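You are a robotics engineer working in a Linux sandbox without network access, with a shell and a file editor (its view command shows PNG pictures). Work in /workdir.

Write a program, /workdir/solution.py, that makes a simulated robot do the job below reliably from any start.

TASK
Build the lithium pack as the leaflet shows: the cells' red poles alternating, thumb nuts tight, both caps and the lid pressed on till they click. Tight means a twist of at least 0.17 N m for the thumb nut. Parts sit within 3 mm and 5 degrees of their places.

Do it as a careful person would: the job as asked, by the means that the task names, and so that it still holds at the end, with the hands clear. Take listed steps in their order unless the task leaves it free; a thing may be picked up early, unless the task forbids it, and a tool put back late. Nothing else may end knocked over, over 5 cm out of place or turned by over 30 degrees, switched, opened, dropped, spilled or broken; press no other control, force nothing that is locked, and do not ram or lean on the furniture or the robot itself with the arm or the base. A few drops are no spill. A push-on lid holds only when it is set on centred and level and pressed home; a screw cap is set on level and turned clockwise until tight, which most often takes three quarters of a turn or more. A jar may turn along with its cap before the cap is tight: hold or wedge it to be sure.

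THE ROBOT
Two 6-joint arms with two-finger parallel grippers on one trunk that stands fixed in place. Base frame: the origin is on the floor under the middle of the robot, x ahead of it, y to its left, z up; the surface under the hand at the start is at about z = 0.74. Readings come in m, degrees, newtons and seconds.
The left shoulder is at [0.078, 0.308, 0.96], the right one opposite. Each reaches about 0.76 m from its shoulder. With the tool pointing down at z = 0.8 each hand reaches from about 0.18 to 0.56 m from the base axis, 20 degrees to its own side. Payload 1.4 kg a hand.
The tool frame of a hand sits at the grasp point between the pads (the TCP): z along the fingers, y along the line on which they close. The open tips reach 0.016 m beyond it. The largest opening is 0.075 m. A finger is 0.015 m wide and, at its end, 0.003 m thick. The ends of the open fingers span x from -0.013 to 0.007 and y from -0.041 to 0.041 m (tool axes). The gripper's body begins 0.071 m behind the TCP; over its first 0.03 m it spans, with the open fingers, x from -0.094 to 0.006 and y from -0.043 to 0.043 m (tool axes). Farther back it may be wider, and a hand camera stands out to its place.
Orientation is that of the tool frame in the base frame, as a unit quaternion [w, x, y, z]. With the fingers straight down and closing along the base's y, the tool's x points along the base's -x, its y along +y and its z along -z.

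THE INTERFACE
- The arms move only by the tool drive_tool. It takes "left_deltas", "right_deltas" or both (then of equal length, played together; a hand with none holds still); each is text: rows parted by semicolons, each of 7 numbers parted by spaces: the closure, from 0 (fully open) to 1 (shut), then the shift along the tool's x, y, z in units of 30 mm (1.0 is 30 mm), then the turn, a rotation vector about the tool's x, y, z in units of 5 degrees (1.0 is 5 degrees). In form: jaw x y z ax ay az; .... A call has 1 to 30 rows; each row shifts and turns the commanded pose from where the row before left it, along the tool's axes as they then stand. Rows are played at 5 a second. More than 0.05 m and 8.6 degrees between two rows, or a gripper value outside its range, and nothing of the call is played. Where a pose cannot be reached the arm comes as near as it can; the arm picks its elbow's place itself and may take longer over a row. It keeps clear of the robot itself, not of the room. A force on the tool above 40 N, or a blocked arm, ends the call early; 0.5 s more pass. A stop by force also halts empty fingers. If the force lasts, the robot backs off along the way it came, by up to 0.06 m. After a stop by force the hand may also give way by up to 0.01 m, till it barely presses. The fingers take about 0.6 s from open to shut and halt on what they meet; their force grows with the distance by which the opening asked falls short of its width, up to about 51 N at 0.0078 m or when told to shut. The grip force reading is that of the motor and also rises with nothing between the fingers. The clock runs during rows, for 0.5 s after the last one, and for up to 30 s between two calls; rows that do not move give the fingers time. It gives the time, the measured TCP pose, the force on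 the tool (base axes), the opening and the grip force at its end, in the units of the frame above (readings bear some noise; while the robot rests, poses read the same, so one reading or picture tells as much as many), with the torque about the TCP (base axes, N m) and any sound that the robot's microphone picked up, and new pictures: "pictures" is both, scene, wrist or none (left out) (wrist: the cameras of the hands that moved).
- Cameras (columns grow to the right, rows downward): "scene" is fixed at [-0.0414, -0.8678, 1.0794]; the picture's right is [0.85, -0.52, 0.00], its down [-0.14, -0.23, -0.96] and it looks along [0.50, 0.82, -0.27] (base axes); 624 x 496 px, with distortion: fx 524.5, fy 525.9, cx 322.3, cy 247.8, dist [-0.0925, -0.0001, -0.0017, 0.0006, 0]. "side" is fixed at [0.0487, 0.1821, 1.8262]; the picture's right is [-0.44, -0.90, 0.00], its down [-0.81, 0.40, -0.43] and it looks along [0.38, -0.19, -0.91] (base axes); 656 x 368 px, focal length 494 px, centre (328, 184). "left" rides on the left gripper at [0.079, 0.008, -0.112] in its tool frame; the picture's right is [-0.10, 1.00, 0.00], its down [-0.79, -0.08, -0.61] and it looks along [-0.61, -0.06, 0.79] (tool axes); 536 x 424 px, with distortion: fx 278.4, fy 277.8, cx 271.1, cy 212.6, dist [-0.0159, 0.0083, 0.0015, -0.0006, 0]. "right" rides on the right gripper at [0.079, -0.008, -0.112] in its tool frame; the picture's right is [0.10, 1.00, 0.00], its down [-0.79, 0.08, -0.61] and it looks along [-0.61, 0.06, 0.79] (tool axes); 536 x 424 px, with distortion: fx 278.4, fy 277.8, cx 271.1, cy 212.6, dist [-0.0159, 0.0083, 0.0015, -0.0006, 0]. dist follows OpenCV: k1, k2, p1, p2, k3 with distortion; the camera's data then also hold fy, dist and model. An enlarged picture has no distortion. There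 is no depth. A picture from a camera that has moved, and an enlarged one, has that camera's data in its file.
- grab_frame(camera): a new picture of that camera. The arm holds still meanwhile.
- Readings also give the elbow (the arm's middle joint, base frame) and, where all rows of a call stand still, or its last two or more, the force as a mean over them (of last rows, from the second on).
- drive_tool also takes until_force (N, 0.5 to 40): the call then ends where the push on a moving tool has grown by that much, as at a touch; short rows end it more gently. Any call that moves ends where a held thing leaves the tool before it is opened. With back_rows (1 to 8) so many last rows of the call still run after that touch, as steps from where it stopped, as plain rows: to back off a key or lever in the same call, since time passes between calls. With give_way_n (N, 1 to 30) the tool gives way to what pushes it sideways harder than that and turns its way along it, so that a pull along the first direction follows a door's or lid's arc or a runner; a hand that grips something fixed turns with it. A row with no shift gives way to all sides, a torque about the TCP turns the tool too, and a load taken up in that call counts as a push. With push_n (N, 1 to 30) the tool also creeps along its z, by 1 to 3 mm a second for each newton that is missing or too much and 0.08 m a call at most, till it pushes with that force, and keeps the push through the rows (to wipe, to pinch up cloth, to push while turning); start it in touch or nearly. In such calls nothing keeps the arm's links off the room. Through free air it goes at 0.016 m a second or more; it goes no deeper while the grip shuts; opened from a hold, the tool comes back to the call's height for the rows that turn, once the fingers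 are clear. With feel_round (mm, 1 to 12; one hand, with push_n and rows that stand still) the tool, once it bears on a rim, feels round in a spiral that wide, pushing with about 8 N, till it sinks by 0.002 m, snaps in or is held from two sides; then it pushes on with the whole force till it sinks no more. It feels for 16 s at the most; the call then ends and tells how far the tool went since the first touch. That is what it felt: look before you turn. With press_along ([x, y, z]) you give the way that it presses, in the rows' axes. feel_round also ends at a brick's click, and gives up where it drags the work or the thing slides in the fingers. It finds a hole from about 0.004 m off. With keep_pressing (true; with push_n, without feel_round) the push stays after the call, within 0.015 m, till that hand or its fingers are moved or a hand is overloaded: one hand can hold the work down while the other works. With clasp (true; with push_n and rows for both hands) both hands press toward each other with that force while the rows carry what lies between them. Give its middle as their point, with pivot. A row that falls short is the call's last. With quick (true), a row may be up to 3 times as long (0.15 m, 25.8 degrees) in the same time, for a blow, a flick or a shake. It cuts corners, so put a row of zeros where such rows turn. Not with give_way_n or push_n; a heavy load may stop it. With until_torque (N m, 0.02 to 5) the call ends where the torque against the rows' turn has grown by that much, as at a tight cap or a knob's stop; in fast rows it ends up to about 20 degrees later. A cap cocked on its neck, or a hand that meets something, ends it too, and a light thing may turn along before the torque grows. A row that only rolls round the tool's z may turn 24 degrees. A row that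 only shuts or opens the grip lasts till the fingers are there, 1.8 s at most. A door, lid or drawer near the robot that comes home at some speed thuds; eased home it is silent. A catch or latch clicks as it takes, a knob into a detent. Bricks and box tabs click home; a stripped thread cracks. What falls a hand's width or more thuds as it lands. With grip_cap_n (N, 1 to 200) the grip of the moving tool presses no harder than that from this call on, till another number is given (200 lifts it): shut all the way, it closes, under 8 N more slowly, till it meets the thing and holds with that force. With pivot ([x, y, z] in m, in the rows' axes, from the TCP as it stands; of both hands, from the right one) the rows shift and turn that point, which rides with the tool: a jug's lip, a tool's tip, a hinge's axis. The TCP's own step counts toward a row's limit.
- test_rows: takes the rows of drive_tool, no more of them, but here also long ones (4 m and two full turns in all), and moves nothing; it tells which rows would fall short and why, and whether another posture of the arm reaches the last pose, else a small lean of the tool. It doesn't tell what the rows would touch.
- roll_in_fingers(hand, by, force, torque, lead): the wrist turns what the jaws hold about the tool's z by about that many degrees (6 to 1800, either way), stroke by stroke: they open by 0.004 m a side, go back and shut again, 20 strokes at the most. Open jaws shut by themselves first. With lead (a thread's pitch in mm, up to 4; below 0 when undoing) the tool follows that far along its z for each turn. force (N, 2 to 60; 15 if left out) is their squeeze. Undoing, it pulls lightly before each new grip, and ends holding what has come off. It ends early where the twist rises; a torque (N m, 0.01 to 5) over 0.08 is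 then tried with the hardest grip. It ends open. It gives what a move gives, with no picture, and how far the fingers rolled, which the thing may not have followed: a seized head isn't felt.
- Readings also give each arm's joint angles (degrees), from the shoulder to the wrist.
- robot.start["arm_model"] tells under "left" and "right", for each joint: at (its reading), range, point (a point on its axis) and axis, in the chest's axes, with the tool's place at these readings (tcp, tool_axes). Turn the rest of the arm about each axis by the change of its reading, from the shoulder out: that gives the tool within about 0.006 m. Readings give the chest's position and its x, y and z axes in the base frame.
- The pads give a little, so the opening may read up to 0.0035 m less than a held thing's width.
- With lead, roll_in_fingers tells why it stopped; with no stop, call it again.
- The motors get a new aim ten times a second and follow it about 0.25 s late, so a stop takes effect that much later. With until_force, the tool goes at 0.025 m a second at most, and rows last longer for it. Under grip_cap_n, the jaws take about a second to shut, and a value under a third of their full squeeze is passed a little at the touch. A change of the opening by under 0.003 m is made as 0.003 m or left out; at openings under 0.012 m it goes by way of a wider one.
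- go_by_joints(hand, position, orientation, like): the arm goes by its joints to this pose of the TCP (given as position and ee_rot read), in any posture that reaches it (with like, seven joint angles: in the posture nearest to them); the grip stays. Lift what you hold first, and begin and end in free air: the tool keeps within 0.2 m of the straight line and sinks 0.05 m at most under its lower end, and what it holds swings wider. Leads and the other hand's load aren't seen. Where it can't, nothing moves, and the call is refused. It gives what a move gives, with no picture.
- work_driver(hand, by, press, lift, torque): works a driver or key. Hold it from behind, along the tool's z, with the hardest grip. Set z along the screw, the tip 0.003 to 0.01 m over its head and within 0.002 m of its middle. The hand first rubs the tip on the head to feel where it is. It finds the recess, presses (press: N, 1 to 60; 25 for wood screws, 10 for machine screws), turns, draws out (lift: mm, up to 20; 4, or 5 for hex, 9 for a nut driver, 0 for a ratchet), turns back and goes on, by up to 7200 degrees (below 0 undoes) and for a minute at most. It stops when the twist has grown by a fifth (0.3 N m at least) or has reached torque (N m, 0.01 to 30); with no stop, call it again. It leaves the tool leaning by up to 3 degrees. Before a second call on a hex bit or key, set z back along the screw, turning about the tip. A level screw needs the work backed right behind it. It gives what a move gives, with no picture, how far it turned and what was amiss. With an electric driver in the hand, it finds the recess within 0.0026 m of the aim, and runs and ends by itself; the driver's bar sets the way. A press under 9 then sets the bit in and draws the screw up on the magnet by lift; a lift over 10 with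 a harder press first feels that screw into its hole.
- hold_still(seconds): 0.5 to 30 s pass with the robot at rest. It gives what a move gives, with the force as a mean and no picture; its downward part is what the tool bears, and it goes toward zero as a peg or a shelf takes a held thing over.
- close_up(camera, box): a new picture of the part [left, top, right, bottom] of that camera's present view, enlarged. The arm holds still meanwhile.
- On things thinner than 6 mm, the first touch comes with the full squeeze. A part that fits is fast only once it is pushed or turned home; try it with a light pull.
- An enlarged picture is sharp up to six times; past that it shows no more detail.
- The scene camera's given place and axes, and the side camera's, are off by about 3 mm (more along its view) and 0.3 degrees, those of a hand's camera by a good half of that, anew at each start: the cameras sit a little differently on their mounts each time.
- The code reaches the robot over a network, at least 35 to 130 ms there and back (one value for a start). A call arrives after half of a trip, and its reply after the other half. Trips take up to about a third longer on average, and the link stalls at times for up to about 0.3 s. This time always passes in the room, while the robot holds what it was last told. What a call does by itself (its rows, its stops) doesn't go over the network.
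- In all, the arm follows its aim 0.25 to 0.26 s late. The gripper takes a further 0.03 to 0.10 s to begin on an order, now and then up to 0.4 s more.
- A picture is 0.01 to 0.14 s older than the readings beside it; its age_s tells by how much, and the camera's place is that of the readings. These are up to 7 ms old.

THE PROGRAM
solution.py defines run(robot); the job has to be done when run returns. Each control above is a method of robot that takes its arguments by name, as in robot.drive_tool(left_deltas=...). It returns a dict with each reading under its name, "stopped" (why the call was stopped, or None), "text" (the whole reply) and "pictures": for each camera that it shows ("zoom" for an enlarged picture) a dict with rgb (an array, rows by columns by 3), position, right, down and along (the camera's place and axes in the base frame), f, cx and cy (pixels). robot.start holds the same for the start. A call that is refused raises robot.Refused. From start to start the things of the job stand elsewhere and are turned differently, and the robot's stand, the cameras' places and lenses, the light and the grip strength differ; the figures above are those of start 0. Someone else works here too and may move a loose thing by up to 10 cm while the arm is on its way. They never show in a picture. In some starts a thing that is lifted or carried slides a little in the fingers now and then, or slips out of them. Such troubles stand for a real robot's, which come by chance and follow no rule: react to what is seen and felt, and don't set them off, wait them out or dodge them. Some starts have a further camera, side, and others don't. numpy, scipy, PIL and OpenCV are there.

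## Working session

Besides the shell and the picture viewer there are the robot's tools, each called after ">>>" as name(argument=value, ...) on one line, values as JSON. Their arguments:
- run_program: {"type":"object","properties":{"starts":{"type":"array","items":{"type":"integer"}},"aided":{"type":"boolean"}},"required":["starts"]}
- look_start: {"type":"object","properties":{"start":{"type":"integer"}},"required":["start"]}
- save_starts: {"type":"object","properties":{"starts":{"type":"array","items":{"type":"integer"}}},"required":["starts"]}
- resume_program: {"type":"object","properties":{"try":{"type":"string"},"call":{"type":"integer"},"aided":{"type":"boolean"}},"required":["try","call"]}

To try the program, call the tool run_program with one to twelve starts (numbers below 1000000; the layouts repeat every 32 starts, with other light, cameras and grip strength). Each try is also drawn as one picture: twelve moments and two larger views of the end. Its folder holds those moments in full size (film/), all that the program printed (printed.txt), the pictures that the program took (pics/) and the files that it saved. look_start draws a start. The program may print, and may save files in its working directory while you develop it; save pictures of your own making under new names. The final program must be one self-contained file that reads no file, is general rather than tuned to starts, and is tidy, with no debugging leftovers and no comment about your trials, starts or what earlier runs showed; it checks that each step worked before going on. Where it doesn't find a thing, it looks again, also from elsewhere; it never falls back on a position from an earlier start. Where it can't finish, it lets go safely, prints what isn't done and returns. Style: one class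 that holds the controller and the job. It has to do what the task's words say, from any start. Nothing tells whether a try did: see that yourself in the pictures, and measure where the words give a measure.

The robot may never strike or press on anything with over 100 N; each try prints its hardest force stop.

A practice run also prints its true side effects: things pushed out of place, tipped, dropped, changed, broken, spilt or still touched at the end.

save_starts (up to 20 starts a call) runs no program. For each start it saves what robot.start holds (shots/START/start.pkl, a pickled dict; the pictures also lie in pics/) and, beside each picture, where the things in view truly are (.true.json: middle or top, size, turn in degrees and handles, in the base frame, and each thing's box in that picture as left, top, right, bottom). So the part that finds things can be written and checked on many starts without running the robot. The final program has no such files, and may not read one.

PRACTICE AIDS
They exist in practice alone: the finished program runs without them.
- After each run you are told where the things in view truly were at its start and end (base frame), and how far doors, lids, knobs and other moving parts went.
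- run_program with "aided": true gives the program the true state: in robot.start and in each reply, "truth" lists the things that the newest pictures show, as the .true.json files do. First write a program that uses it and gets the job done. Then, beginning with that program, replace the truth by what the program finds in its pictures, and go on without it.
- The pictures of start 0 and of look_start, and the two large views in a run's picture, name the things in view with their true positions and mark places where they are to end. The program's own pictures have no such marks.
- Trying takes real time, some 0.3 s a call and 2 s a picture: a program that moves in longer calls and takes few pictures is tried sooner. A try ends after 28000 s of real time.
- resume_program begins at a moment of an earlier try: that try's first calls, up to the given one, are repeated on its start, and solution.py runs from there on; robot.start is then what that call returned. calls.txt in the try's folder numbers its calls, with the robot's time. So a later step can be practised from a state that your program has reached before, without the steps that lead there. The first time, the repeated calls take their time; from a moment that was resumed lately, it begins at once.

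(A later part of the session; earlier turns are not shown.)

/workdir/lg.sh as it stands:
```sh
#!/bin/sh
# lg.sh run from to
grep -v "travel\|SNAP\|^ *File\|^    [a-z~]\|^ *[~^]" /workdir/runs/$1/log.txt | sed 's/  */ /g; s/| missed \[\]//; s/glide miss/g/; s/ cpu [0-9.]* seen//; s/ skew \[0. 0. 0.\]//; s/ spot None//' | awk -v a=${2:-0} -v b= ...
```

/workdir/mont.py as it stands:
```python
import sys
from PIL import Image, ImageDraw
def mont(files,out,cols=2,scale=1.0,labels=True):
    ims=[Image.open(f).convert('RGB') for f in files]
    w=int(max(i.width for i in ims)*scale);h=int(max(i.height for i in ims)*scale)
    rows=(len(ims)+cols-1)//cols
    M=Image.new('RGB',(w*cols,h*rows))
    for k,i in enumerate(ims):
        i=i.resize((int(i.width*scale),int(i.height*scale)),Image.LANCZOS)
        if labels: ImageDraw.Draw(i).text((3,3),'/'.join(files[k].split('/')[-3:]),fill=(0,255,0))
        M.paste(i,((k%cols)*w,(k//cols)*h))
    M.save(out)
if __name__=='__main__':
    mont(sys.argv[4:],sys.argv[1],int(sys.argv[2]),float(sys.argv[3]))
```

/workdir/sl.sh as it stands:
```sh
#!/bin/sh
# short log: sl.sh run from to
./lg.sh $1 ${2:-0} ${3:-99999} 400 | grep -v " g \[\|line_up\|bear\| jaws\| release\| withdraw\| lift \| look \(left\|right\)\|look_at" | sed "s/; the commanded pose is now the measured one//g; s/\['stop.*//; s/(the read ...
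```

View /workdir/tmp/a.png

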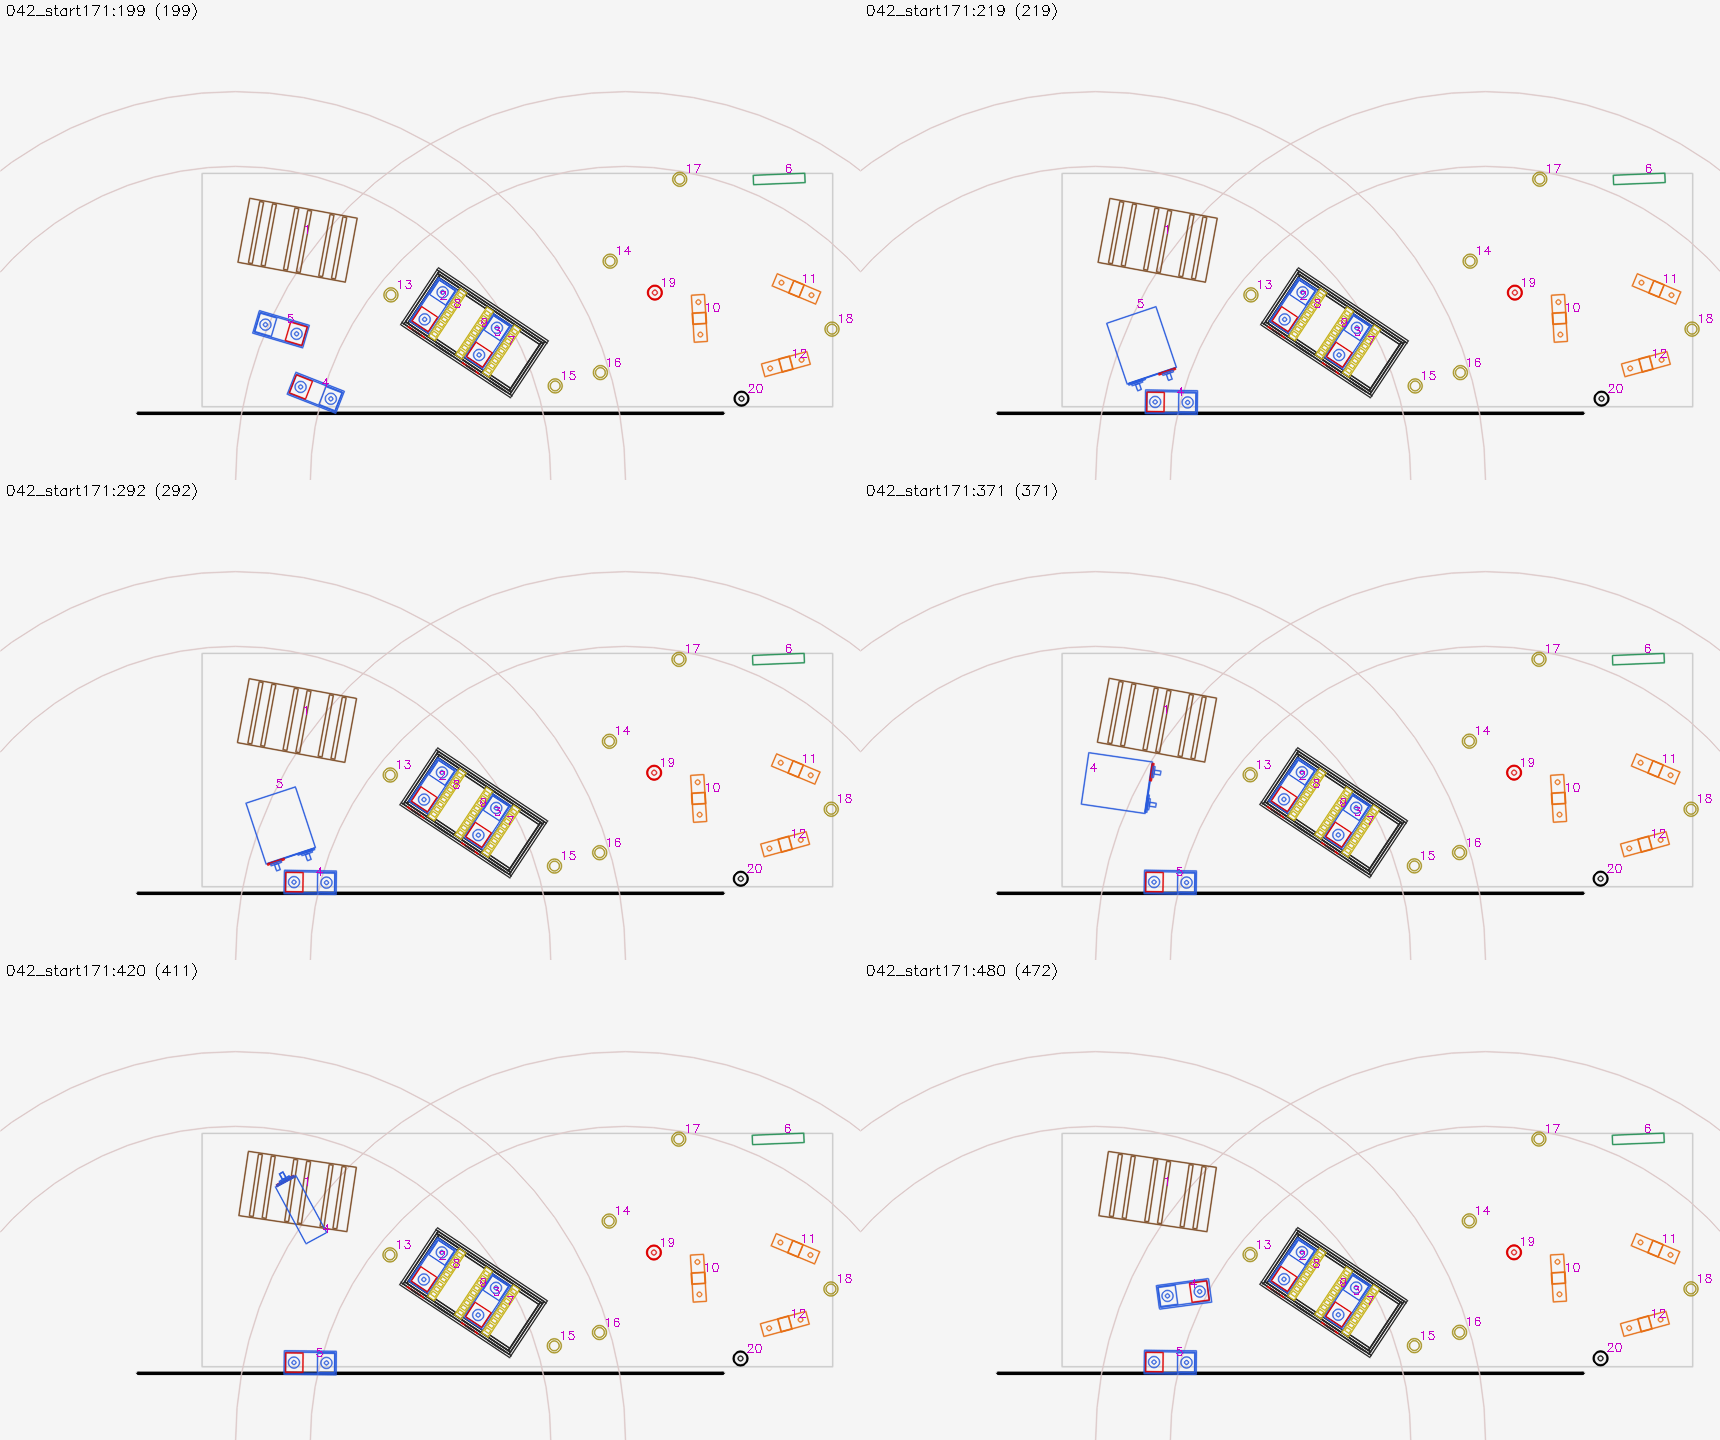

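```bash
cd /workdir; sed -n 90,136p src/10_head.py; grep -n "BOXES\|BOUNDS\|DECKS\|^CORE\|^SIGHT\|^WRIST\|def hand_balls" -A3 src/30_shapes.py | head -130
```

```text
def chain(base, joints):
    """The frames of the six joints and, last, of the tool."""
    frames = [rigid(base)]
    for k, (shift, axis) in enumerate(LINKS):
        frames.append(frames[-1] @ rigid(shift, joints[..., k, None] * axis))
    return np.stack(frames[1:] + [frames[-1] @ FLANGE], -3)


def joints_for(base, pose):
    """Joint angles for a tool pose; they leave LIMITS where it is out of reach."""
    wrist = pose @ inv(FLANGE)
    x, y, z = np.moveaxis(wrist[..., :3, 3] - base, -1, 0)
    swing = np.arctan2(y, x)
    ahead = np.cos(swing)[..., None] * wrist[..., 0, :3] + np.sin(swing)[..., None] * wrist[..., 1, :3]
    aside = np.cos(swing)[..., None] * wrist[..., 1, :3] - np.sin(swing)[..., None] * wrist[..., 0, :3]
    pitch = np.arctan2(ahead[..., 2], wrist[..., 2, 2])
    upper, fore, drop = norm(LINKS[2][0]), norm(LINKS[3][0]), norm(LINKS[4][0])
    out, up = np.hypot(x, y) - LINKS[1][0][0] + drop * np.sin(pitch), z + drop * np.cos(pitch)
    span = np.hypot(out, up)
    shoulder = np.arctan2(out, up) - np.arccos(np.clip((upper**2 + span**2 - fore**2) / (2 * upper * span), -1, 1))
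    elbow = (np.arccos(np.clip((span**2 - upper**2 - fore**2) / (2 * upper * fore), -1, 1))
             - np.arctan2(LINKS[3][0][0], LINKS[3][0][2]))
    return np.stack([swing, shoulder, elbow, pitch - shoulder - elbow, -np.arcsin(np.clip(aside[..., 2], -1, 1)),
                     np.arctan2(aside[..., 0], aside[..., 1])], -1)


def leeway(joints):
    """How far the nearest joint is from its end."""
    return np.minimum(joints - LIMITS[0], LIMITS[1] - joints).min(-1)


def torques(frames, point, weight):
    """What a weight at a point puts on each joint."""
    axes = (frames[..., :6, :3, :3] @ AXES[..., None])[..., 0]
    return -weight * np.cross(axes, point[..., None, :] - frames[..., :6, :3, 3])[..., 2]


def own_torques(frames):
    """What the arm's own weight puts on each joint."""
    at = frames[..., :3, 3]
    lumps = [((at[..., 1, :] + at[..., 2, :]) / 2, 8.8, 1), ((at[..., 2, :] + at[..., 3, :]) / 2, 6.9, 2),
             (at[..., 4, :] + 0.04 * frames[..., 4, :3, 0], 4.9, 3), (at[..., 5, :] - 0.065 * frames[..., 5, :3, 2], 8.8, 5)]
    return sum(torques(frames, point, weight) * (np.arange(6) <= last) for point, weight, last in lumps)


127:BOXES = {
128-    "case": [(203, 12, 0, 68, 0, y) for y in (-46.5, 46.5)] + [(8, 105, 0, 68, x, 0) for x in (-97.5, 97.5)],
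129-    "cell": [(36, 80, 0, 104, 0, 0)] + [(6, 6, 104, 115, 0, y) for y in (-25, 25)],
130-    "rack": [(168, 100, 0, 20, 0, 0)],
--
142:DECKS = {"rack": 10, "cell": 105, "lid": 87, "case": 66}
143-ROUND = ("nut", "red cap", "black cap")
144-SMALL = ROUND + ("bar",)
145-TOPPLING = SMALL + ("spacer", "cell", "lid")
--
154:def hand_balls(opening):
155-    """The hand as balls in the tool frame, like the camera's SIGHT: rows of centre and radius."""
156-    half, balls = opening / MM / 2, []
157-    for z, back, thick in ((14, -7, 3.5), (8, -12, 4), (0, -19, 5), (-10, -28, 7), (-22, -39, 12), (-36, -52, 17), (-52, -68, 24)):
--
168:CORE = np.array([[0, 0, 0.008, 0]])
169:WRIST = np.array([(0, 0, 0, 42), (55, 0, -70, 34), (80, 0, -70, 34)]) * MM
170:SIGHT = np.linspace((0.079, 0, -0.112, 0.004), (0.012, 0, -0.002, 0.004), 12)
171-
172-
173-def box_points(boxes):
--
182:BOUNDS = {kind: np.percentile(box_points(boxes), (0, 100), 0) for kind, boxes in BOXES.items()}
183-
184-
185-def footprint(kind, poses):
--
187:    low, high = BOUNDS[kind]
188-    return apply(poses, (low + high)[None] / 2)[..., 0, :2], poses[..., :2, :3] * (high - low) / 2
189-
190-
```

```bash
cd /workdir; ./sl.sh 042_start170 180 260 200 | grep -v "forget\|search\|bring_case\| fill" | head -40;  ./sl.sh 042_start170 600 99999 200 | grep -v "forget\|search\|bring_case\| fill" | head -50; python3 top.py 042_start170:186 042_start170:205 042_start170:240 042_start170:620 042_start170:640 042_start170:700
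```

```text
 180 251.6 LANDED cell [-0.3 0.1 51.2] tilt 0.2 in
 181 253.4 LANDED cell [-1.3 0. -0.4] tilt 0.2 in
 181 253.4 fasten left cell at (25, 0)
 186 258.6 INSPECT cell at (25, 0) [-1.1 0.4 -0.1 0.1] True True
 186 258.6 take [left cell 2 tilt 10 g35 cost 2.7]
 196 270.2 insert [left cell 2 tilt 10 g35 cost 2.7] cell at (-25, 0)
 197 272.3 ! drive_tool {} stopped in row 1 (left hand): the held thing left the tool []
 197 272.3 TROUBLE stopped in row 1 (left hand): the held thing left the tool
 197 272.3 recover
 197 272.3 empty left
 198 273.3 anchor left
 203 280.7 take [left cell 2 tilt 10 g35 cost 2.7]
 213 295.5 insert [left cell 2 tilt 10 g35 cost 2.7] cell at (-25, 0)
 219 305.5 LANDED cell [-1. 0.1 49.7] tilt 0.1 in
 220 307.2 LANDED cell [-0.7 -0. -0.9] tilt 0.2 in
 220 307.2 fasten left cell at (-25, 0)
 225 312.1 INSPECT cell at (-25, 0) [-0.9 0.1 -0.4 0.1] True True
 225 312.1 take [left cell 5 tilt 0 g34 cost 9.1 spot [0.227, 0.147]]
 235 325.1 set_down [left cell 5 tilt 0 g34 cost 9.1 spot [0.227, 0.147]] False
 243 335.5 take [right cell 5 tilt 10 g35 cost 2.1]
 256 355.6 insert [right cell 5 tilt 10 g35 cost 2.1] cell at (75, 0)
 601 903.9 swing -220 Mz 0.09 nut [-24.8 -24.9 112.2]
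 604 913.2 swing 220 Mz -0.05 nut [-24.8 -24.9 112.2]
 608 919.9 ! drive_tool {'until_torque': 0.22} stopped in row 8 (right hand): the torque grew by the amount asked []
 608 919.9 swing -36 Mz -0.03 nut [-24.8 -24.9 111.6]
 609 920.9 anchor right
 611 923.4 swing 36 Mz -0.04 nut [-24.8 -24.9 111.6]
 615 926.7 ! drive_tool {'until_torque': 0.22} stopped in row 3 (right hand): the torque grew by the amount asked []
 615 926.7 swing -3 Mz -0.14 nut [-24.8 -24.9 111.5]
 616 927.7 anchor right
 619 929.6 INSPECT nut at (-25, -25) [-0.9 0.2 -0.7 0.7] True True
 619 929.6 take [right nut 15 tilt 0 g1 cost 0.0]
 624 937.5 TROUBLE things have moved round the nut
 624 937.5 recover
 624 937.5 take [right nut 16 tilt 0 g1 cost 0.0]
 635 952.0 insert [right nut 16 tilt 0 g1 cost 0.0] nut at (25, -25)
 643 965.5 LANDED nut [ 0.8 -0.6 2.6] tilt 0.2 in
 644 966.4 LANDED nut [ 0.5 -0.9 2.7] tilt 0.3 in
 644 966.4 fasten right nut at (25, -25)
 645 972.2 swing -144 Mz 0.06 nut [ 24.1 -26.6 114.7]
 649 982.3 swing 219 Mz -0.01 nut [ 24.2 -24.7 114.9]
 655 993.6 swing -219 Mz -0.01 nut [ 25.1 -25.1 114.1]
 658 1002.9 swing 218 Mz 0.04 nut [ 25.1 -25.1 114.1]
 662 1013.2 swing -219 Mz 0.06 nut [ 25.1 -25.2 113.2]
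 665 1022.5 swing 219 Mz 0.06 nut [ 25.1 -25.2 113.2]
 669 1033.2 swing -219 Mz -0.03 nut [ 25.1 -25.2 112.7]
 672 1042.8 swing 223 Mz -0.04 nut [ 25.1 -25.2 112.7]
 677 1055.6 swing -222 Mz 0.08 nut [ 25.1 -25.2 111.9]
 680 1064.9 swing 218 Mz -0.07 nut [ 25.1 -25.2 111.9]
 686 1070.8 ! drive_tool {'until_torque': 0.22} stopped in row 5 (right hand): the torque grew by the amount asked []
 686 1070.8 swing -18 Mz -0.03 nut [ 25.2 -25.2 111.3]
 687 1071.8 anchor right
 689 1074.0 swing 20 Mz -0.06 nut [ 25.2 -25.2 111.3]
 693 1077.3 ! drive_tool {'until_torque': 0.22} stopped in row 3 (right hand): the torque grew by the amount asked []
 693 1077.3 swing -3 Mz -0.05 nut [ 25.2 -25.1 111.2]
 694 1078.3 anchor right
 697 1080.2 INSPECT nut at (25, -25) [ 0.9 -0.5 -1. 0.7] True True
 697 1080.2 take [right nut 14 tilt -20 g0 cost 6.9 spot [0.228, -0.246]]
 708 1097.3 set_down [right nut 14 tilt -20 g0 cost 6.9 spot [0.228, -0.246]] False
 716 1106.2 take [right nut 14 tilt 0 g1 cost 0.0]
 730 1118.0 insert [right nut 14 tilt 0 g1 cost 0.0] nut at (25, 25)
 739 1129.5 LANDED nut [ 0.4 -0.2 2.9] tilt 0.3 in
 740 1130.3 LANDED nut [ 0.5 -0.3 3. ] tilt 0.3 in
 740 1130.3 fasten right nut at (25, 25)
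 741 1135.5 swing -139 Mz 0.04 nut [ 23.9 23.5 114.3]
 745 1145.9 swing 225 Mz -0.03 nut [ 24.4 25.3 114.5]
 749 1156.1 swing -224 Mz 0.03 nut [ 25.3 25.2 114. ]
 752 1165.8 swing 224 Mz -0.04 nut [ 25.3 25.2 114. ]
 756 1175.7 swing -224 Mz 0.11 nut [ 25.3 25. 113.2]
 759 1185.2 swing 224 Mz -0.02 nut [ 25.3 25. 113.2]
 764 1195.8 swing -224 Mz 0.07 nut [ 25.2 25. 112.5]
```

View /workdir/tmp/a.png

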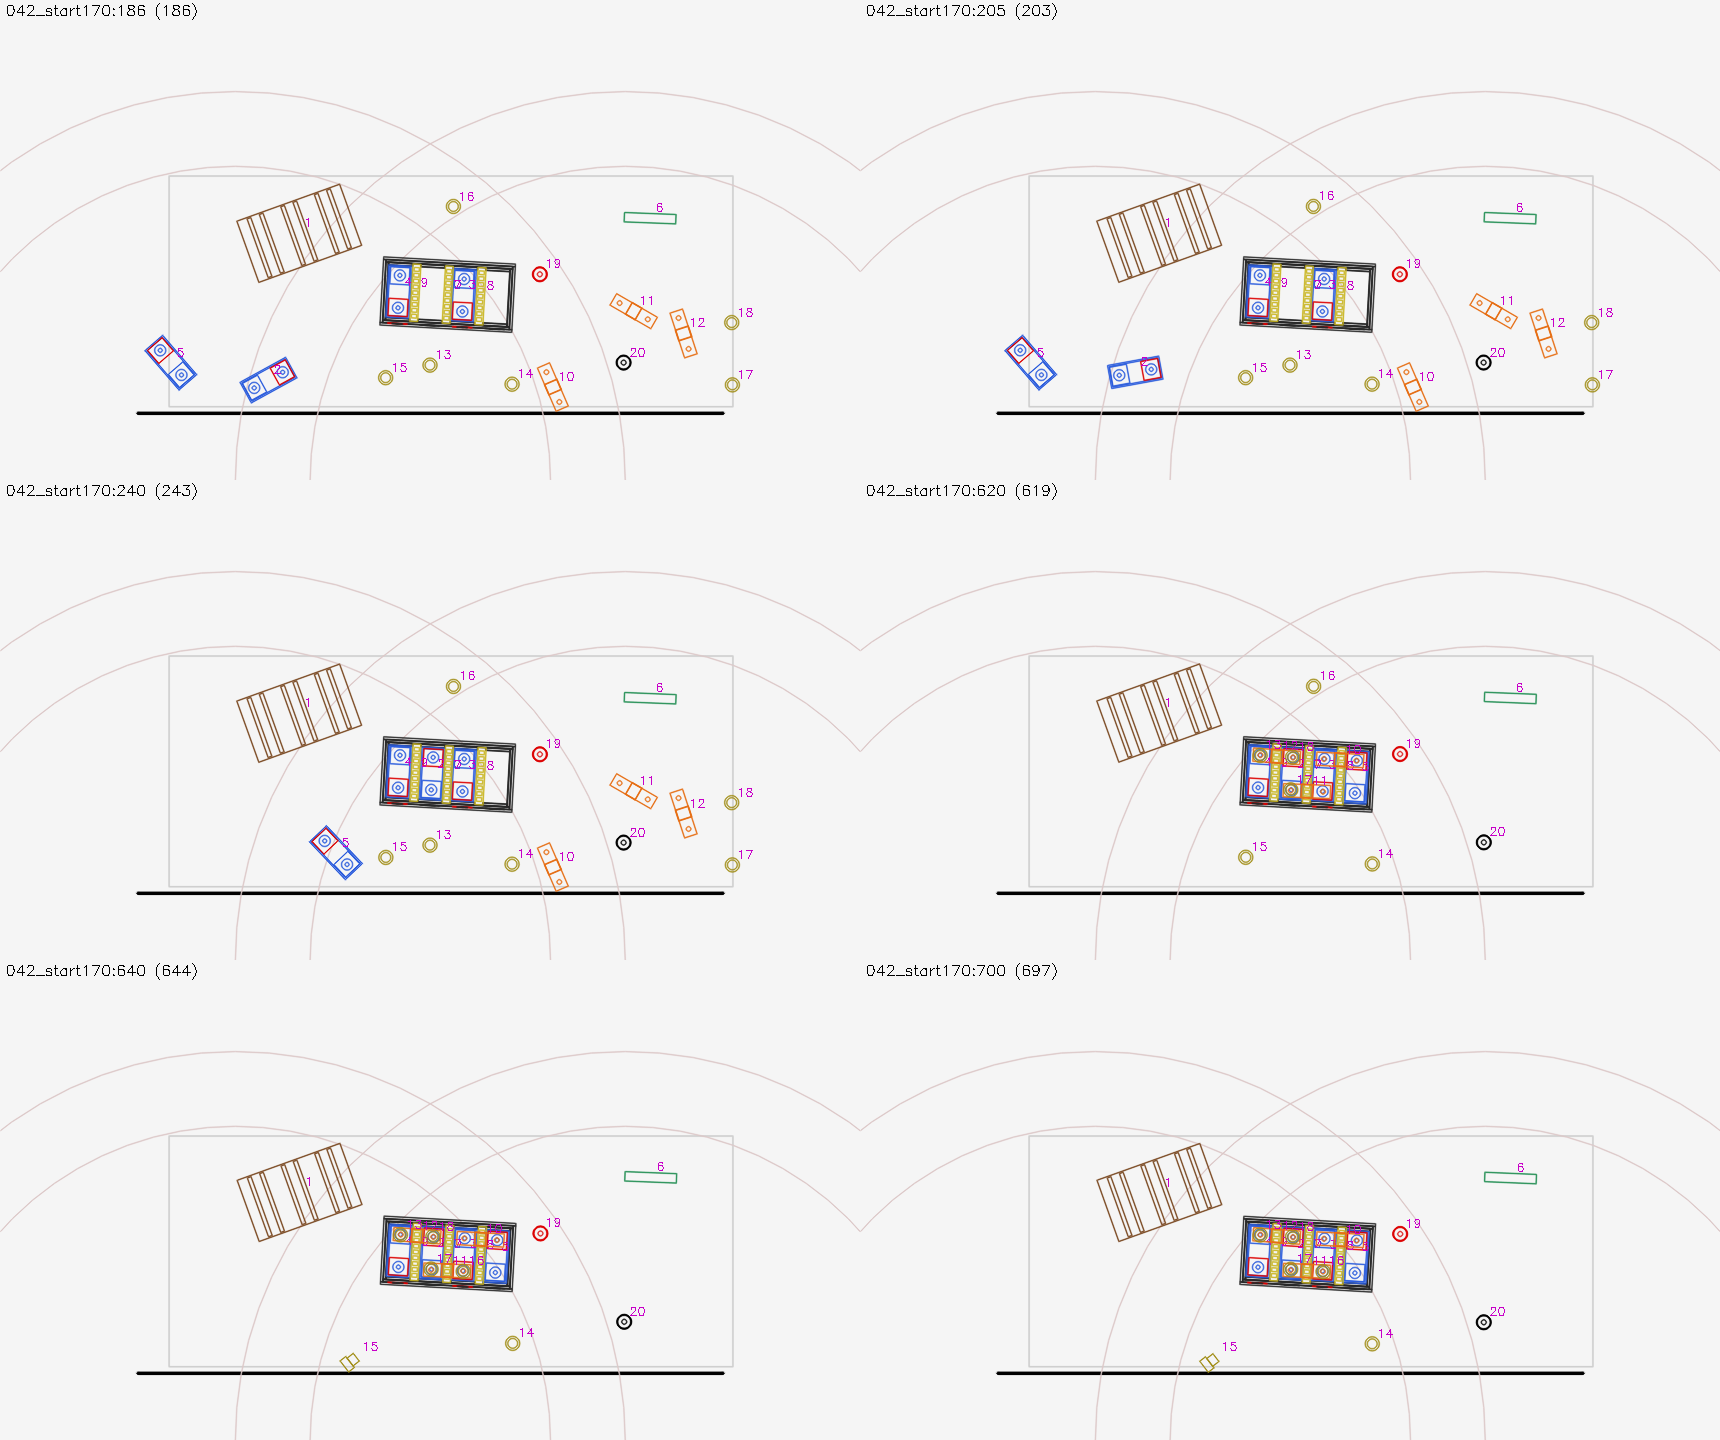

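```bash
cd /workdir; grep "look" runs/042_start170/log.txt | grep "nut15\|nut 15" | awk '{print $1}' | tr '\n' ' '; echo; ./lg.sh 042_start170 240 262 200; ./lg.sh 042_start170 617 626 220; sed -n 125,172p src/30_shapes.py
```

```text
31 33 35 38 40 46 206 208 210 237 243 248 250 253 256 373 375 379 382 384 390 396 400 402 411 418 425 434 442 469 475 481 484 489 506 513 521 523 530 543 557 563 622 624 638 640 642 650 652 659 666 674 681 684 691 697 732 738 798 801 805 808 812 815 819 823 827 831 835 840 844 848 852 856 860 864 868 872 876 880 884 887 891 895 899 903 907 910 913 917 
 241 333.9 jaws 44.0 -> 43.8 0.1
 241 333.9 withdraw left cell 5
 242 335.5 g [-0.9 0.5 -0.9] [-0.3 0.1 0.3] F [-0.3 0.8 -1. ] z 128.5
 243 335.5 look left nut15 nut13 spacer9 cell5 cell4 rack1 case0  
 243 335.5 fill cell at (75, 0)
 243 335.5 take [right cell 5 tilt 10 g35 cost 2.1]
 245 341.1 jaws 44.0 -> 43.9 0.0
 248 348.5 look right nut15 spacer9 cell5 cell4 rack1  
 248 348.5 line_up right cell 5 0.0015
 249 349.7 g [ 0.6 0.2 -1.4] [-0.2 -0.2 0.1] F [0.6 3.2 0.5] z 121.2
 250 349.7 look right nut15 spacer9 cell5 cell4 rack1  
 251 351.4 g [0.8 1.7 0.5] [-0.4 -0.3 0.1] F [-0.7 -4.2 0.8] z 90.2
 251 351.4 line_up right cell 5 0.0012
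 252 352.1 g [-1.2 -0.1 -1.9] [ 0.2 -0. -0.1] F [-1.2 -6.5 -0.4] z 87.7
 253 352.1 look right nut15 cell5 cell4 rack1  
 254 353.4 jaws 0.0 -> 35.7 53.7
 254 353.4 lift right 0.039
 255 355.6 g [-0.9 1. -1.5] [-0. -0.1 -0. ] F [ 5.2 12.7 -3.7] z 37.4
 256 355.6 look right nut15 spacer9 cell5 cell4 rack1  in hand [-1.5 0. -0.9 -0. -0.2 0.1]
 256 355.6 insert [right cell 5 tilt 10 g35 cost 2.1] cell at (75, 0)
 258 362.8 look right redcap19 bar11 spacer8 spacer7 lid6 cell5 cell4 cell3 cell2 rack1 case0  in hand [-1.5 0. -0.9 -0. -0.1 0.1]
 258 362.8 line_up right case 0+cell 5 0.0006 
 259 365.2 g [2.9 1.9 3.8] [-0.3 -0.4 0.1] F [ 4.9 2.1 -4.3] z 78.8
 260 366.0 g [-0.2 -1.2 -1.9] [ 0. -0. 0.1] F [ 2.4 0.5 -5.7] z 73.1
 261 366.7 g [-0. -0.8 -0.3] [-0.1 -0. -0.2] F [-1. 0.1 -6.2] z 74.7
 262 367.5 g [ 0.6 -0.4 -0.5] [-0.1 -0. -0.2] F [-2.1 -1.2 -5.7] z 74.6
 618 929.6 g [-0.9 -0.9 -2.7] [-0.4 -0.1 0.1] F [-0.4 -1.3 -1. ] z 161.3
 619 929.6 look right nut18 nut17 nut14 nut13 bar12 bar11 bar10 spacer9 spacer8 spacer7 cell5 cell4 cell3 cell2 case0  
 619 929.6 INSPECT nut at (-25, -25) [-0.9 0.2 -0.7 0.7] True True
 619 929.6 fill nut at (25, -25)
 619 929.6 take [right nut 15 tilt 0 g1 cost 0.0]
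 620 931.1 jaws 31.5 -> 31.2 0.2
 622 937.5 look right nut13 bar12 spacer9 spacer7 cell4 cell2 case0 | missed ['nut 15'] 
 623 937.5 forget nut 15
 624 937.5 forget nut 15
 624 937.5 look right nut13 bar12 spacer9 spacer7 cell4 cell2 case0 nut15  
 624 937.5 TROUBLE things have moved round the nut
 624 937.5 recover
 624 937.5 search 
 624 937.5 fill nut at (25, -25)
 624 937.5 take [right nut 16 tilt 0 g1 cost 0.0]
 625 939.8 jaws 31.5 -> 31.2 0.1
LOST_SIGNS = SIGNS | {"cell": ("blue", (0, 0, 50), 40), "bar": ("orange brown", (0, 0, 7), 16)}
# What stands in the way of a hand: boxes of length, width, foot, top, x and y.
BOXES = {
    "case": [(203, 12, 0, 68, 0, y) for y in (-46.5, 46.5)] + [(8, 105, 0, 68, x, 0) for x in (-97.5, 97.5)],
    "cell": [(36, 80, 0, 104, 0, 0)] + [(6, 6, 104, 115, 0, y) for y in (-25, 25)],
    "rack": [(168, 100, 0, 20, 0, 0)],
    "lid": [(205, 107, 0, 87, 0, 0), (80, 14, 87, 111, 0, 0)],
    "tipped lid": [(205, 87, 0, 107, 0, 43.5), (80, 24, 46, 61, 0, 99)],
    "spacer": [(12, 88, 0, 62, 0, 0)],
    "bar": [(72, 20, 0, 2, 0, 0), (17, 20, 2, 14, 0, 0)],
    "nut": [(20, 20, 0, 24, 0, 0)],
    "red cap": [(20, 20, 0, 22, 0, 0)],
    "black cap": [(20, 20, 0, 22, 0, 0)],
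    "pack": [(203, 105, 0, 68, 0, 0), (186, 80, 68, 135, 0, 0)],
    "body": [(340, 920, 530, 856, 0, 0), (120, 120, 700, 1700, 0, 0)] + [(120, 120, 800, 1400, 60, y) for y in (-300, 300)],
}
# How high a fallen part lies on other things; on the case it is the lid.
DECKS = {"rack": 10, "cell": 105, "lid": 87, "case": 66}
ROUND = ("nut", "red cap", "black cap")
SMALL = ROUND + ("bar",)
TOPPLING = SMALL + ("spacer", "cell", "lid")


def free_motions(kind, spread):
    """A covariance without a round kind's turn about its own axis, which makes no difference."""
    free = np.r_[np.ones(5), kind not in ROUND]
    return spread * np.outer(free, free)


def hand_balls(opening):
    """The hand as balls in the tool frame, like the camera's SIGHT: rows of centre and radius."""
    half, balls = opening / MM / 2, []
    for z, back, thick in ((14, -7, 3.5), (8, -12, 4), (0, -19, 5), (-10, -28, 7), (-22, -39, 12), (-36, -52, 17), (-52, -68, 24)):
        for x in np.linspace(6 - thick / 2, back + thick / 2, 3 if z > -5 else 4):
            balls += [(x, side * (half + thick / 2), z, thick / 2) for side in (-1, 1)]
    balls += [(x, side * (half + out + more), z, radius) for x, out, z, radius in ((-72, 8, -50, 7), (-88, 10, -55, 6))
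              for side in (-1, 1) for more in (0, 11)]
    wide = max(half + 12, 32)
    balls += [(x, y, -80, 16) for x in (-80, -55, -30, -8) for y in np.linspace(-wide, wide, 4)]
    balls += [(-44, 0, z, 36) for z in (-115, -150, -185)] + [(x, 0, -125, 8) for x in (10, 30, 50, 70)] + [(90, 0, -122, 20)]
    return np.array(balls) * MM


CORE = np.array([[0, 0, 0.008, 0]])
WRIST = np.array([(0, 0, 0, 42), (55, 0, -70, 34), (80, 0, -70, 34)]) * MM
SIGHT = np.linspace((0.079, 0, -0.112, 0.004), (0.012, 0, -0.002, 0.004), 12)
```

```bash
cd /workdir; ls runs/042_start170/pics | sed -n 1,3p; ls runs/042_start170/pics | tail -8; python3 mont.py tmp/a.png 2 1 runs/042_start170/ov/0622.jpg runs/042_start170/ov/0801.jpg $(ls runs/042_start170/pics/*zoom*.png | head -2); ./lg.sh 042_start170 798 830 200
```

```text
000_left.json
000_left.png
000_right.json
972_right.json
972_right.png
975_right.json
975_right.png
978_right.json
978_right.png
979_zoom.json
979_zoom.png
 798 1247.3 forget nut 15
 798 1247.3 look right cell4 rack1 nut15  
 798 1247.3 fill nut at (75, 25)
 798 1247.3 bring_case
 798 1247.3 dislodge nut at (75, 25)
 798 1247.3 forget nut 15
 798 1247.3 search nut 13+nut 14+nut 15+nut 16+nut 17+nut 18
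 798 1247.3 look_at 
 800 1257.3 jaws 75.0 -> 74.7 0.1
 801 1257.3 look right case0 | missed ['nut 15'] 
 801 1257.3 look_at 
 803 1264.6 jaws 75.0 -> 74.7 0.1
 805 1264.6 forget nut 15
 805 1264.6 look right rack1 nut15  
 805 1264.6 fill nut at (75, 25)
 805 1264.6 bring_case
 805 1264.6 dislodge nut at (75, 25)
 805 1264.6 forget nut 15
 805 1264.6 search nut 13+nut 14+nut 15+nut 16+nut 17+nut 18
 805 1264.6 look_at 
 807 1271.2 jaws 75.0 -> 74.7 0.1
 808 1271.2 look right | missed ['nut 15'] 
 808 1271.2 look_at 
 811 1280.5 jaws 75.0 -> 74.7 0.1
 812 1280.5 look right nut17 nut16 nut14 bar11 bar10 spacer9 spacer8 spacer7 cell5 cell3 cell2 rack1 case0 | missed ['nut 15'] 
 812 1280.5 look_at 
 814 1283.7 jaws 75.0 -> 74.7 0.1
 815 1283.7 look right case0 | missed ['nut 15'] 
 815 1283.7 look_at 
 817 1289.3 jaws 75.0 -> 74.7 0.0
 819 1289.3 forget nut 15
 819 1289.3 look right redcap19 nut16 nut14 nut13 bar12 bar11 bar10 spacer9 spacer8 spacer7 cell5 cell4 cell3 cell2 rack1 case0 nut15  
 819 1289.3 fill nut at (75, 25)
 819 1289.3 bring_case
 819 1289.3 dislodge nut at (75, 25)
 819 1289.3 forget nut 15
 819 1289.3 search nut 13+nut 14+nut 15+nut 16+nut 17+nut 18
 819 1289.3 look_at 
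 821 1297.7 jaws 75.0 -> 74.7 0.1
 823 1297.7 forget nut 15
 823 1297.7 look right nut15  
 823 1297.7 fill nut at (75, 25)
 823 1297.7 bring_case
 823 1297.7 dislodge nut at (75, 25)
 823 1297.7 forget nut 15
 823 1297.7 search nut 13+nut 14+nut 15+nut 16+nut 17+nut 18
 823 1297.7 look_at 
 825 1303.7 jaws 75.0 -> 74.7 0.1
 827 1303.7 forget nut 15
 827 1303.7 look right nut15  
 827 1303.7 fill nut at (75, 25)
 827 1303.7 bring_case
 827 1303.7 dislodge nut at (75, 25)
 827 1303.7 forget nut 15
 827 1303.7 search nut 13+nut 14+nut 15+nut 16+nut 17+nut 18
 827 1303.7 look_at 
 829 1310.2 jaws 75.0 -> 74.7 0.2
```

View /workdir/tmp/a.png

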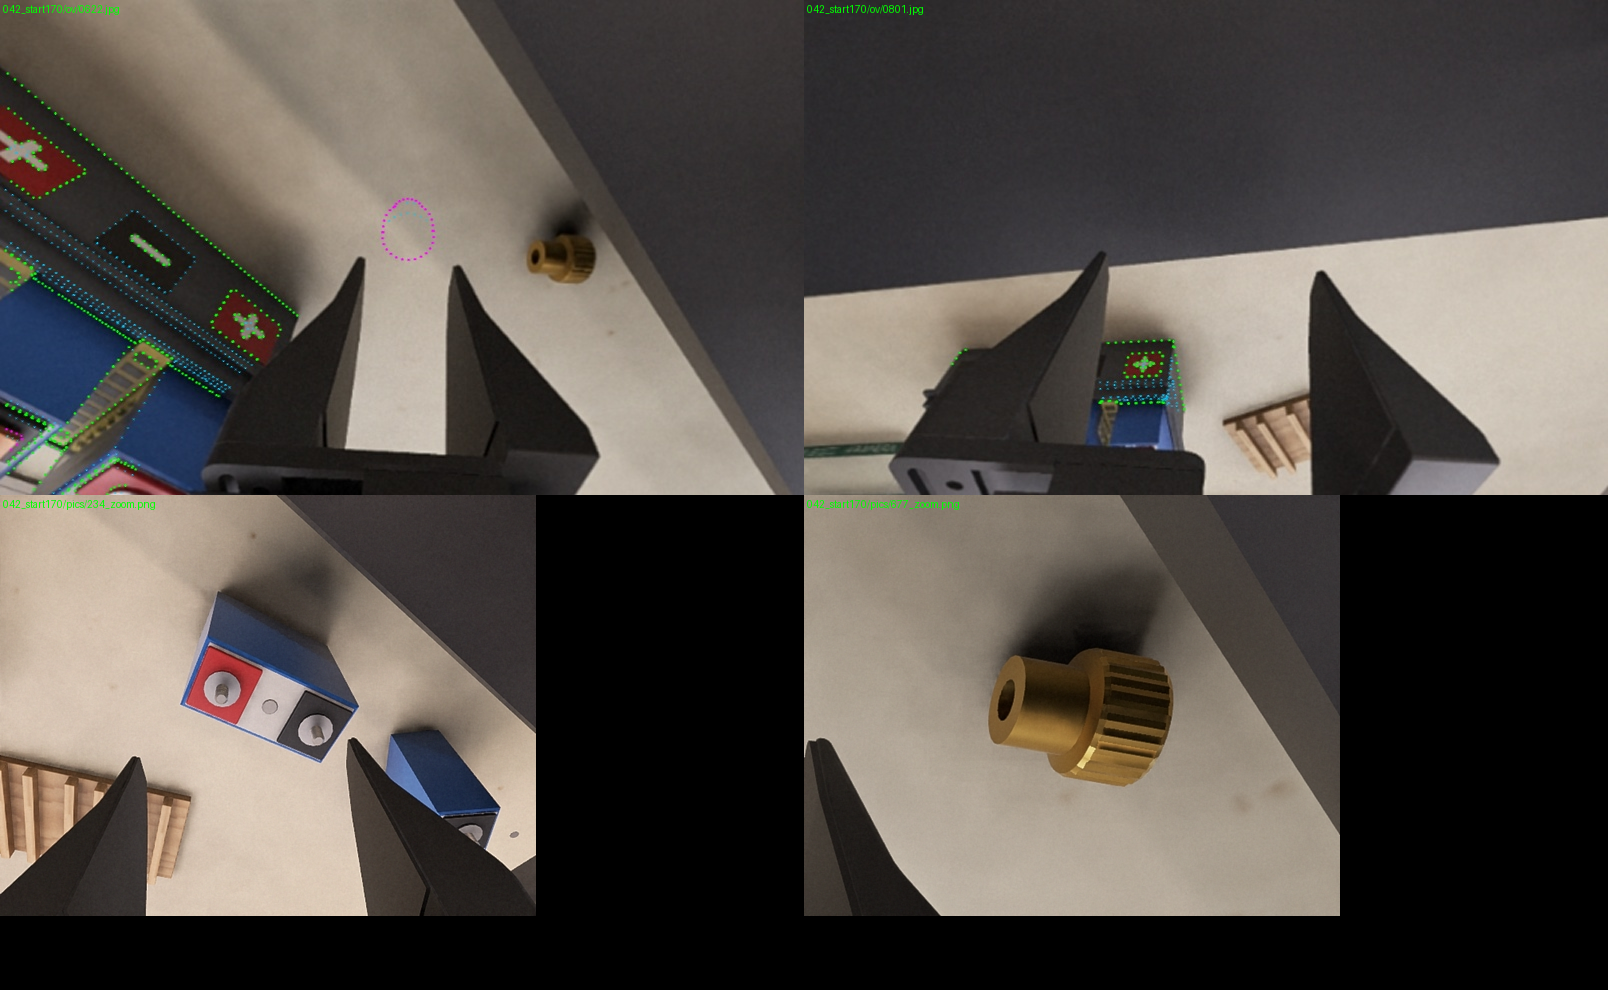

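```bash
cd /workdir; cat chaos.py; ./sl.sh 042_start162 185 330 200 | grep -v "forget\|search\|bring_case\| fill" | head -40; grep -n '"body"' -A3 src/30_shapes.py | head -12
```

```text
"""practice only: lets go of carried parts at random, to exercise the recovery; nuts are only started, not tightened"""
from devrun import *
import devrun
class GiveUp(Exception): pass
class Chaos(Dev):
    p={'spacer':0.45,'cell':0.45,'bar':0.45,'nut':0.4,'red cap':0.5,'black cap':0.5,'lid':0.8}
    dropping=False; dropped=False; barren=0
    def travel(s,hand,pose):
        s.dropping=bool(hand.held) and not s.dropped and s.luck.random()<s.p.get(hand.held.kind,0)*(1 if s.inserting else 0.3)
        try: return super().travel(hand,pose)
        finally: s.dropping=False
    def insert(s,move,seat):
        s.inserting=True
        try: return super().insert(move,seat)
        finally: s.inserting=False
    def drive(s,hand,steps,**o):
        if not s.dropping or len(steps)<3: return super().drive(hand,steps,**o)
        s.dropping=False; s.dropped=True; k=int(s.luck.integers(1,len(steps)+1)); steps=list(steps)[:k+2]
        while len(steps)>28: super().drive(hand,steps[:20]); steps=steps[20:]; k-=20
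        steps+=[np.zeros(6)]*(k+3-len(steps)); jaw=1-(hand.opening+0.012)/WIDEST
        rows=";".join(" ".join(f"{v:.5f}" for v in [1 if i<k else max(jaw,0),*(st/np.repeat([30*MM,5*DEG],3))]) for i,st in enumerate(steps))
        s.note(hand,s.robot.drive_tool(**{hand.name+'_deltas':rows})); hand.adrift=True; hand.wanted=hand.joints
        s.robot.log('DROP',hand.held.name,s.world(hand.held)[:3,3]/MM,'in case',(inv(s.case.pose)@s.world(hand.held))[:3,3]/MM)
        super().drive(hand,np.zeros((4,6)))
        raise RuntimeError('the held thing left the tool')
    def tighten(s,hand,seat):
        s.swing(hand,seat.part,s.tool_at(hand,hand.wanted),1,100,until_torque=TIGHT); s.release(hand,s.case); seat.fast=True
    def inspect(s,seat):
        super().inspect(seat)
        if seat.kind=='nut' and seat.part: seat.done=seat.fast
    def search(s,wanted):
        super().search(wanted)
        for t in wanted:
            if t.known and t.parent is None and s.table is not None and t.kind in GRIPS and len(wanted)<8 and t.pose[2,2]<0.99 or t.known and t.parent is None and t.pose[2,3]>TABLE+0.045: s.robot.log('RESTS',t.name,t.pose[:3,3]/MM,'axis',t.pose[:3,2])
    def fill(s,seat):
        if s.plan(seat) is None:
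            s.barren+=1
            if s.barren>2: raise GiveUp()
        return super().fill(seat)
    def goal(s,seat):
        for o in s.seats:
            if o.kind=='cell' and o.part is None and seat.kind in SMALL: o.part=Record(pose=o.pose)
        return super().goal(seat)
    def build(s):
        s.luck=np.random.default_rng(int(os.getcwd().split('_start')[-1])+int(os.path.basename(os.getcwd())[:3])*1000); s.inserting=False
        s.survey(); s.search(s.things); s.persist(s.bring_case); s.persist(s.make_room); failed=[]
        for seat in s.seats:
            if seat.kind in SMALL and any(f.kind in('cell','bar') and f.kind!=seat.kind and abs(f.pose[0,3]-seat.pose[0,3])<0.03 for f in failed): continue
            s.barren=0; s.dropped=False
            try: s.persist(s.fill,seat)
            except (RuntimeError,GiveUp) as e:
                s.robot.log('GIVEUP',seat.name,e); failed.append(seat); print('gave up',seat.name)
                for t in s.of_kind(seat.kind):
                    if not t.known: s.things.remove(t); break
        s.persist(s.clear_hands)
def run(robot):
    b=Chaos(Proxy(robot)); guarded(b,b.build)
 194 275.4 insert [left cell 2 tilt 0 g1 cost 0.0] cell at (-75, 0)
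 195 277.9 ! drive_tool {} stopped in row 8 (left hand): the held thing left the tool ['heard: thud']
 195 277.9 TROUBLE stopped in row 8 (left hand): the held thing left the tool
 195 277.9 recover
 195 277.9 empty left
 196 279.0 anchor left
 201 282.3 take [left cell 5 tilt 20 g3 cost 1.4]
 211 295.3 insert [left cell 5 tilt 20 g3 cost 1.4] cell at (-75, 0)
 220 310.4 LANDED cell [-0.1 0.2 49. ] tilt 0.1 in
 221 312.2 LANDED cell [ 0.2 -0.3 -0.3] tilt 0.1 in
 221 312.2 fasten left cell at (-75, 0)
 226 317.4 INSPECT cell at (-75, 0) [ 0.9 1. -0. 0.1] True True
 226 317.4 take [left cell 3 tilt 10 g2 cost 0.2]
 236 329.5 insert [left cell 3 tilt 10 g2 cost 0.2] cell at (25, 0)
 245 343.2 LANDED cell [ 0.5 0.1 50.3] tilt 0.2 in
 246 345.1 LANDED cell [-0.4 0.1 -0.7] tilt 0.2 in
 246 345.1 fasten left cell at (25, 0)
 251 350.1 INSPECT cell at (25, 0) [-0.4 1.1 -0.8 0.1] True True
 251 350.1 take [left cell 4 tilt 0 g1 cost 7.4 spot [0.317, 0.381]]
 262 363.7 set_down [left cell 4 tilt 0 g1 cost 7.4 spot [0.317, 0.381]] False
 270 374.6 take [left cell 4 tilt 0 g34 cost 2.4]
 281 390.0 insert [left cell 4 tilt 0 g34 cost 2.4] cell at (-25, 0)
 282 392.5 ! drive_tool {} stopped in row 5 (left hand): the held thing left the tool []
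 282 392.5 TROUBLE stopped in row 5 (left hand): the held thing left the tool
 282 392.5 recover
 282 392.5 empty left
 283 393.5 anchor left
 288 396.7 take [left cell 4 tilt 60 g21 cost 25.6 spot [0.352, 0.362]]
 291 403.0 TROUBLE things have moved round the cell
 291 403.0 recover
 291 403.0 take [left cell 4 tilt 90 g74 cost 25.6 spot [0.369, 0.34]]
 301 414.6 set_down [left cell 4 tilt 90 g74 cost 25.6 spot [0.369, 0.34]] False
 309 427.9 take [left cell 4 tilt -45 g7 cost 13.8 spot [0.375, 0.336]]
 320 445.2 set_down [left cell 4 tilt -45 g7 cost 13.8 spot [0.375, 0.336]] False
 328 458.4 take [left cell 4 tilt 20 g36 cost 4.0]
118:    "body": [block(330, 900, 785, 836, "dark")],
119-}
120-# How a kind is first spotted: its telling paints, the place of that patch and the patch's radius.
121-SIGNS = {"case": ("dark", (0, 0, 40), 50), "cell": ("red", (0, -24.5, 102.5), 14), "rack": ("yellow", (0, 0, 50), 50),
--
139:    "body": [(340, 920, 530, 856, 0, 0), (120, 120, 700, 1700, 0, 0)] + [(120, 120, 800, 1400, 60, y) for y in (-300, 300)],
140-}
141-# How high a fallen part lies on other things; on the case it is the lid.
142-DECKS = {"rack": 10, "cell": 105, "lid": 87, "case": 66}
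```

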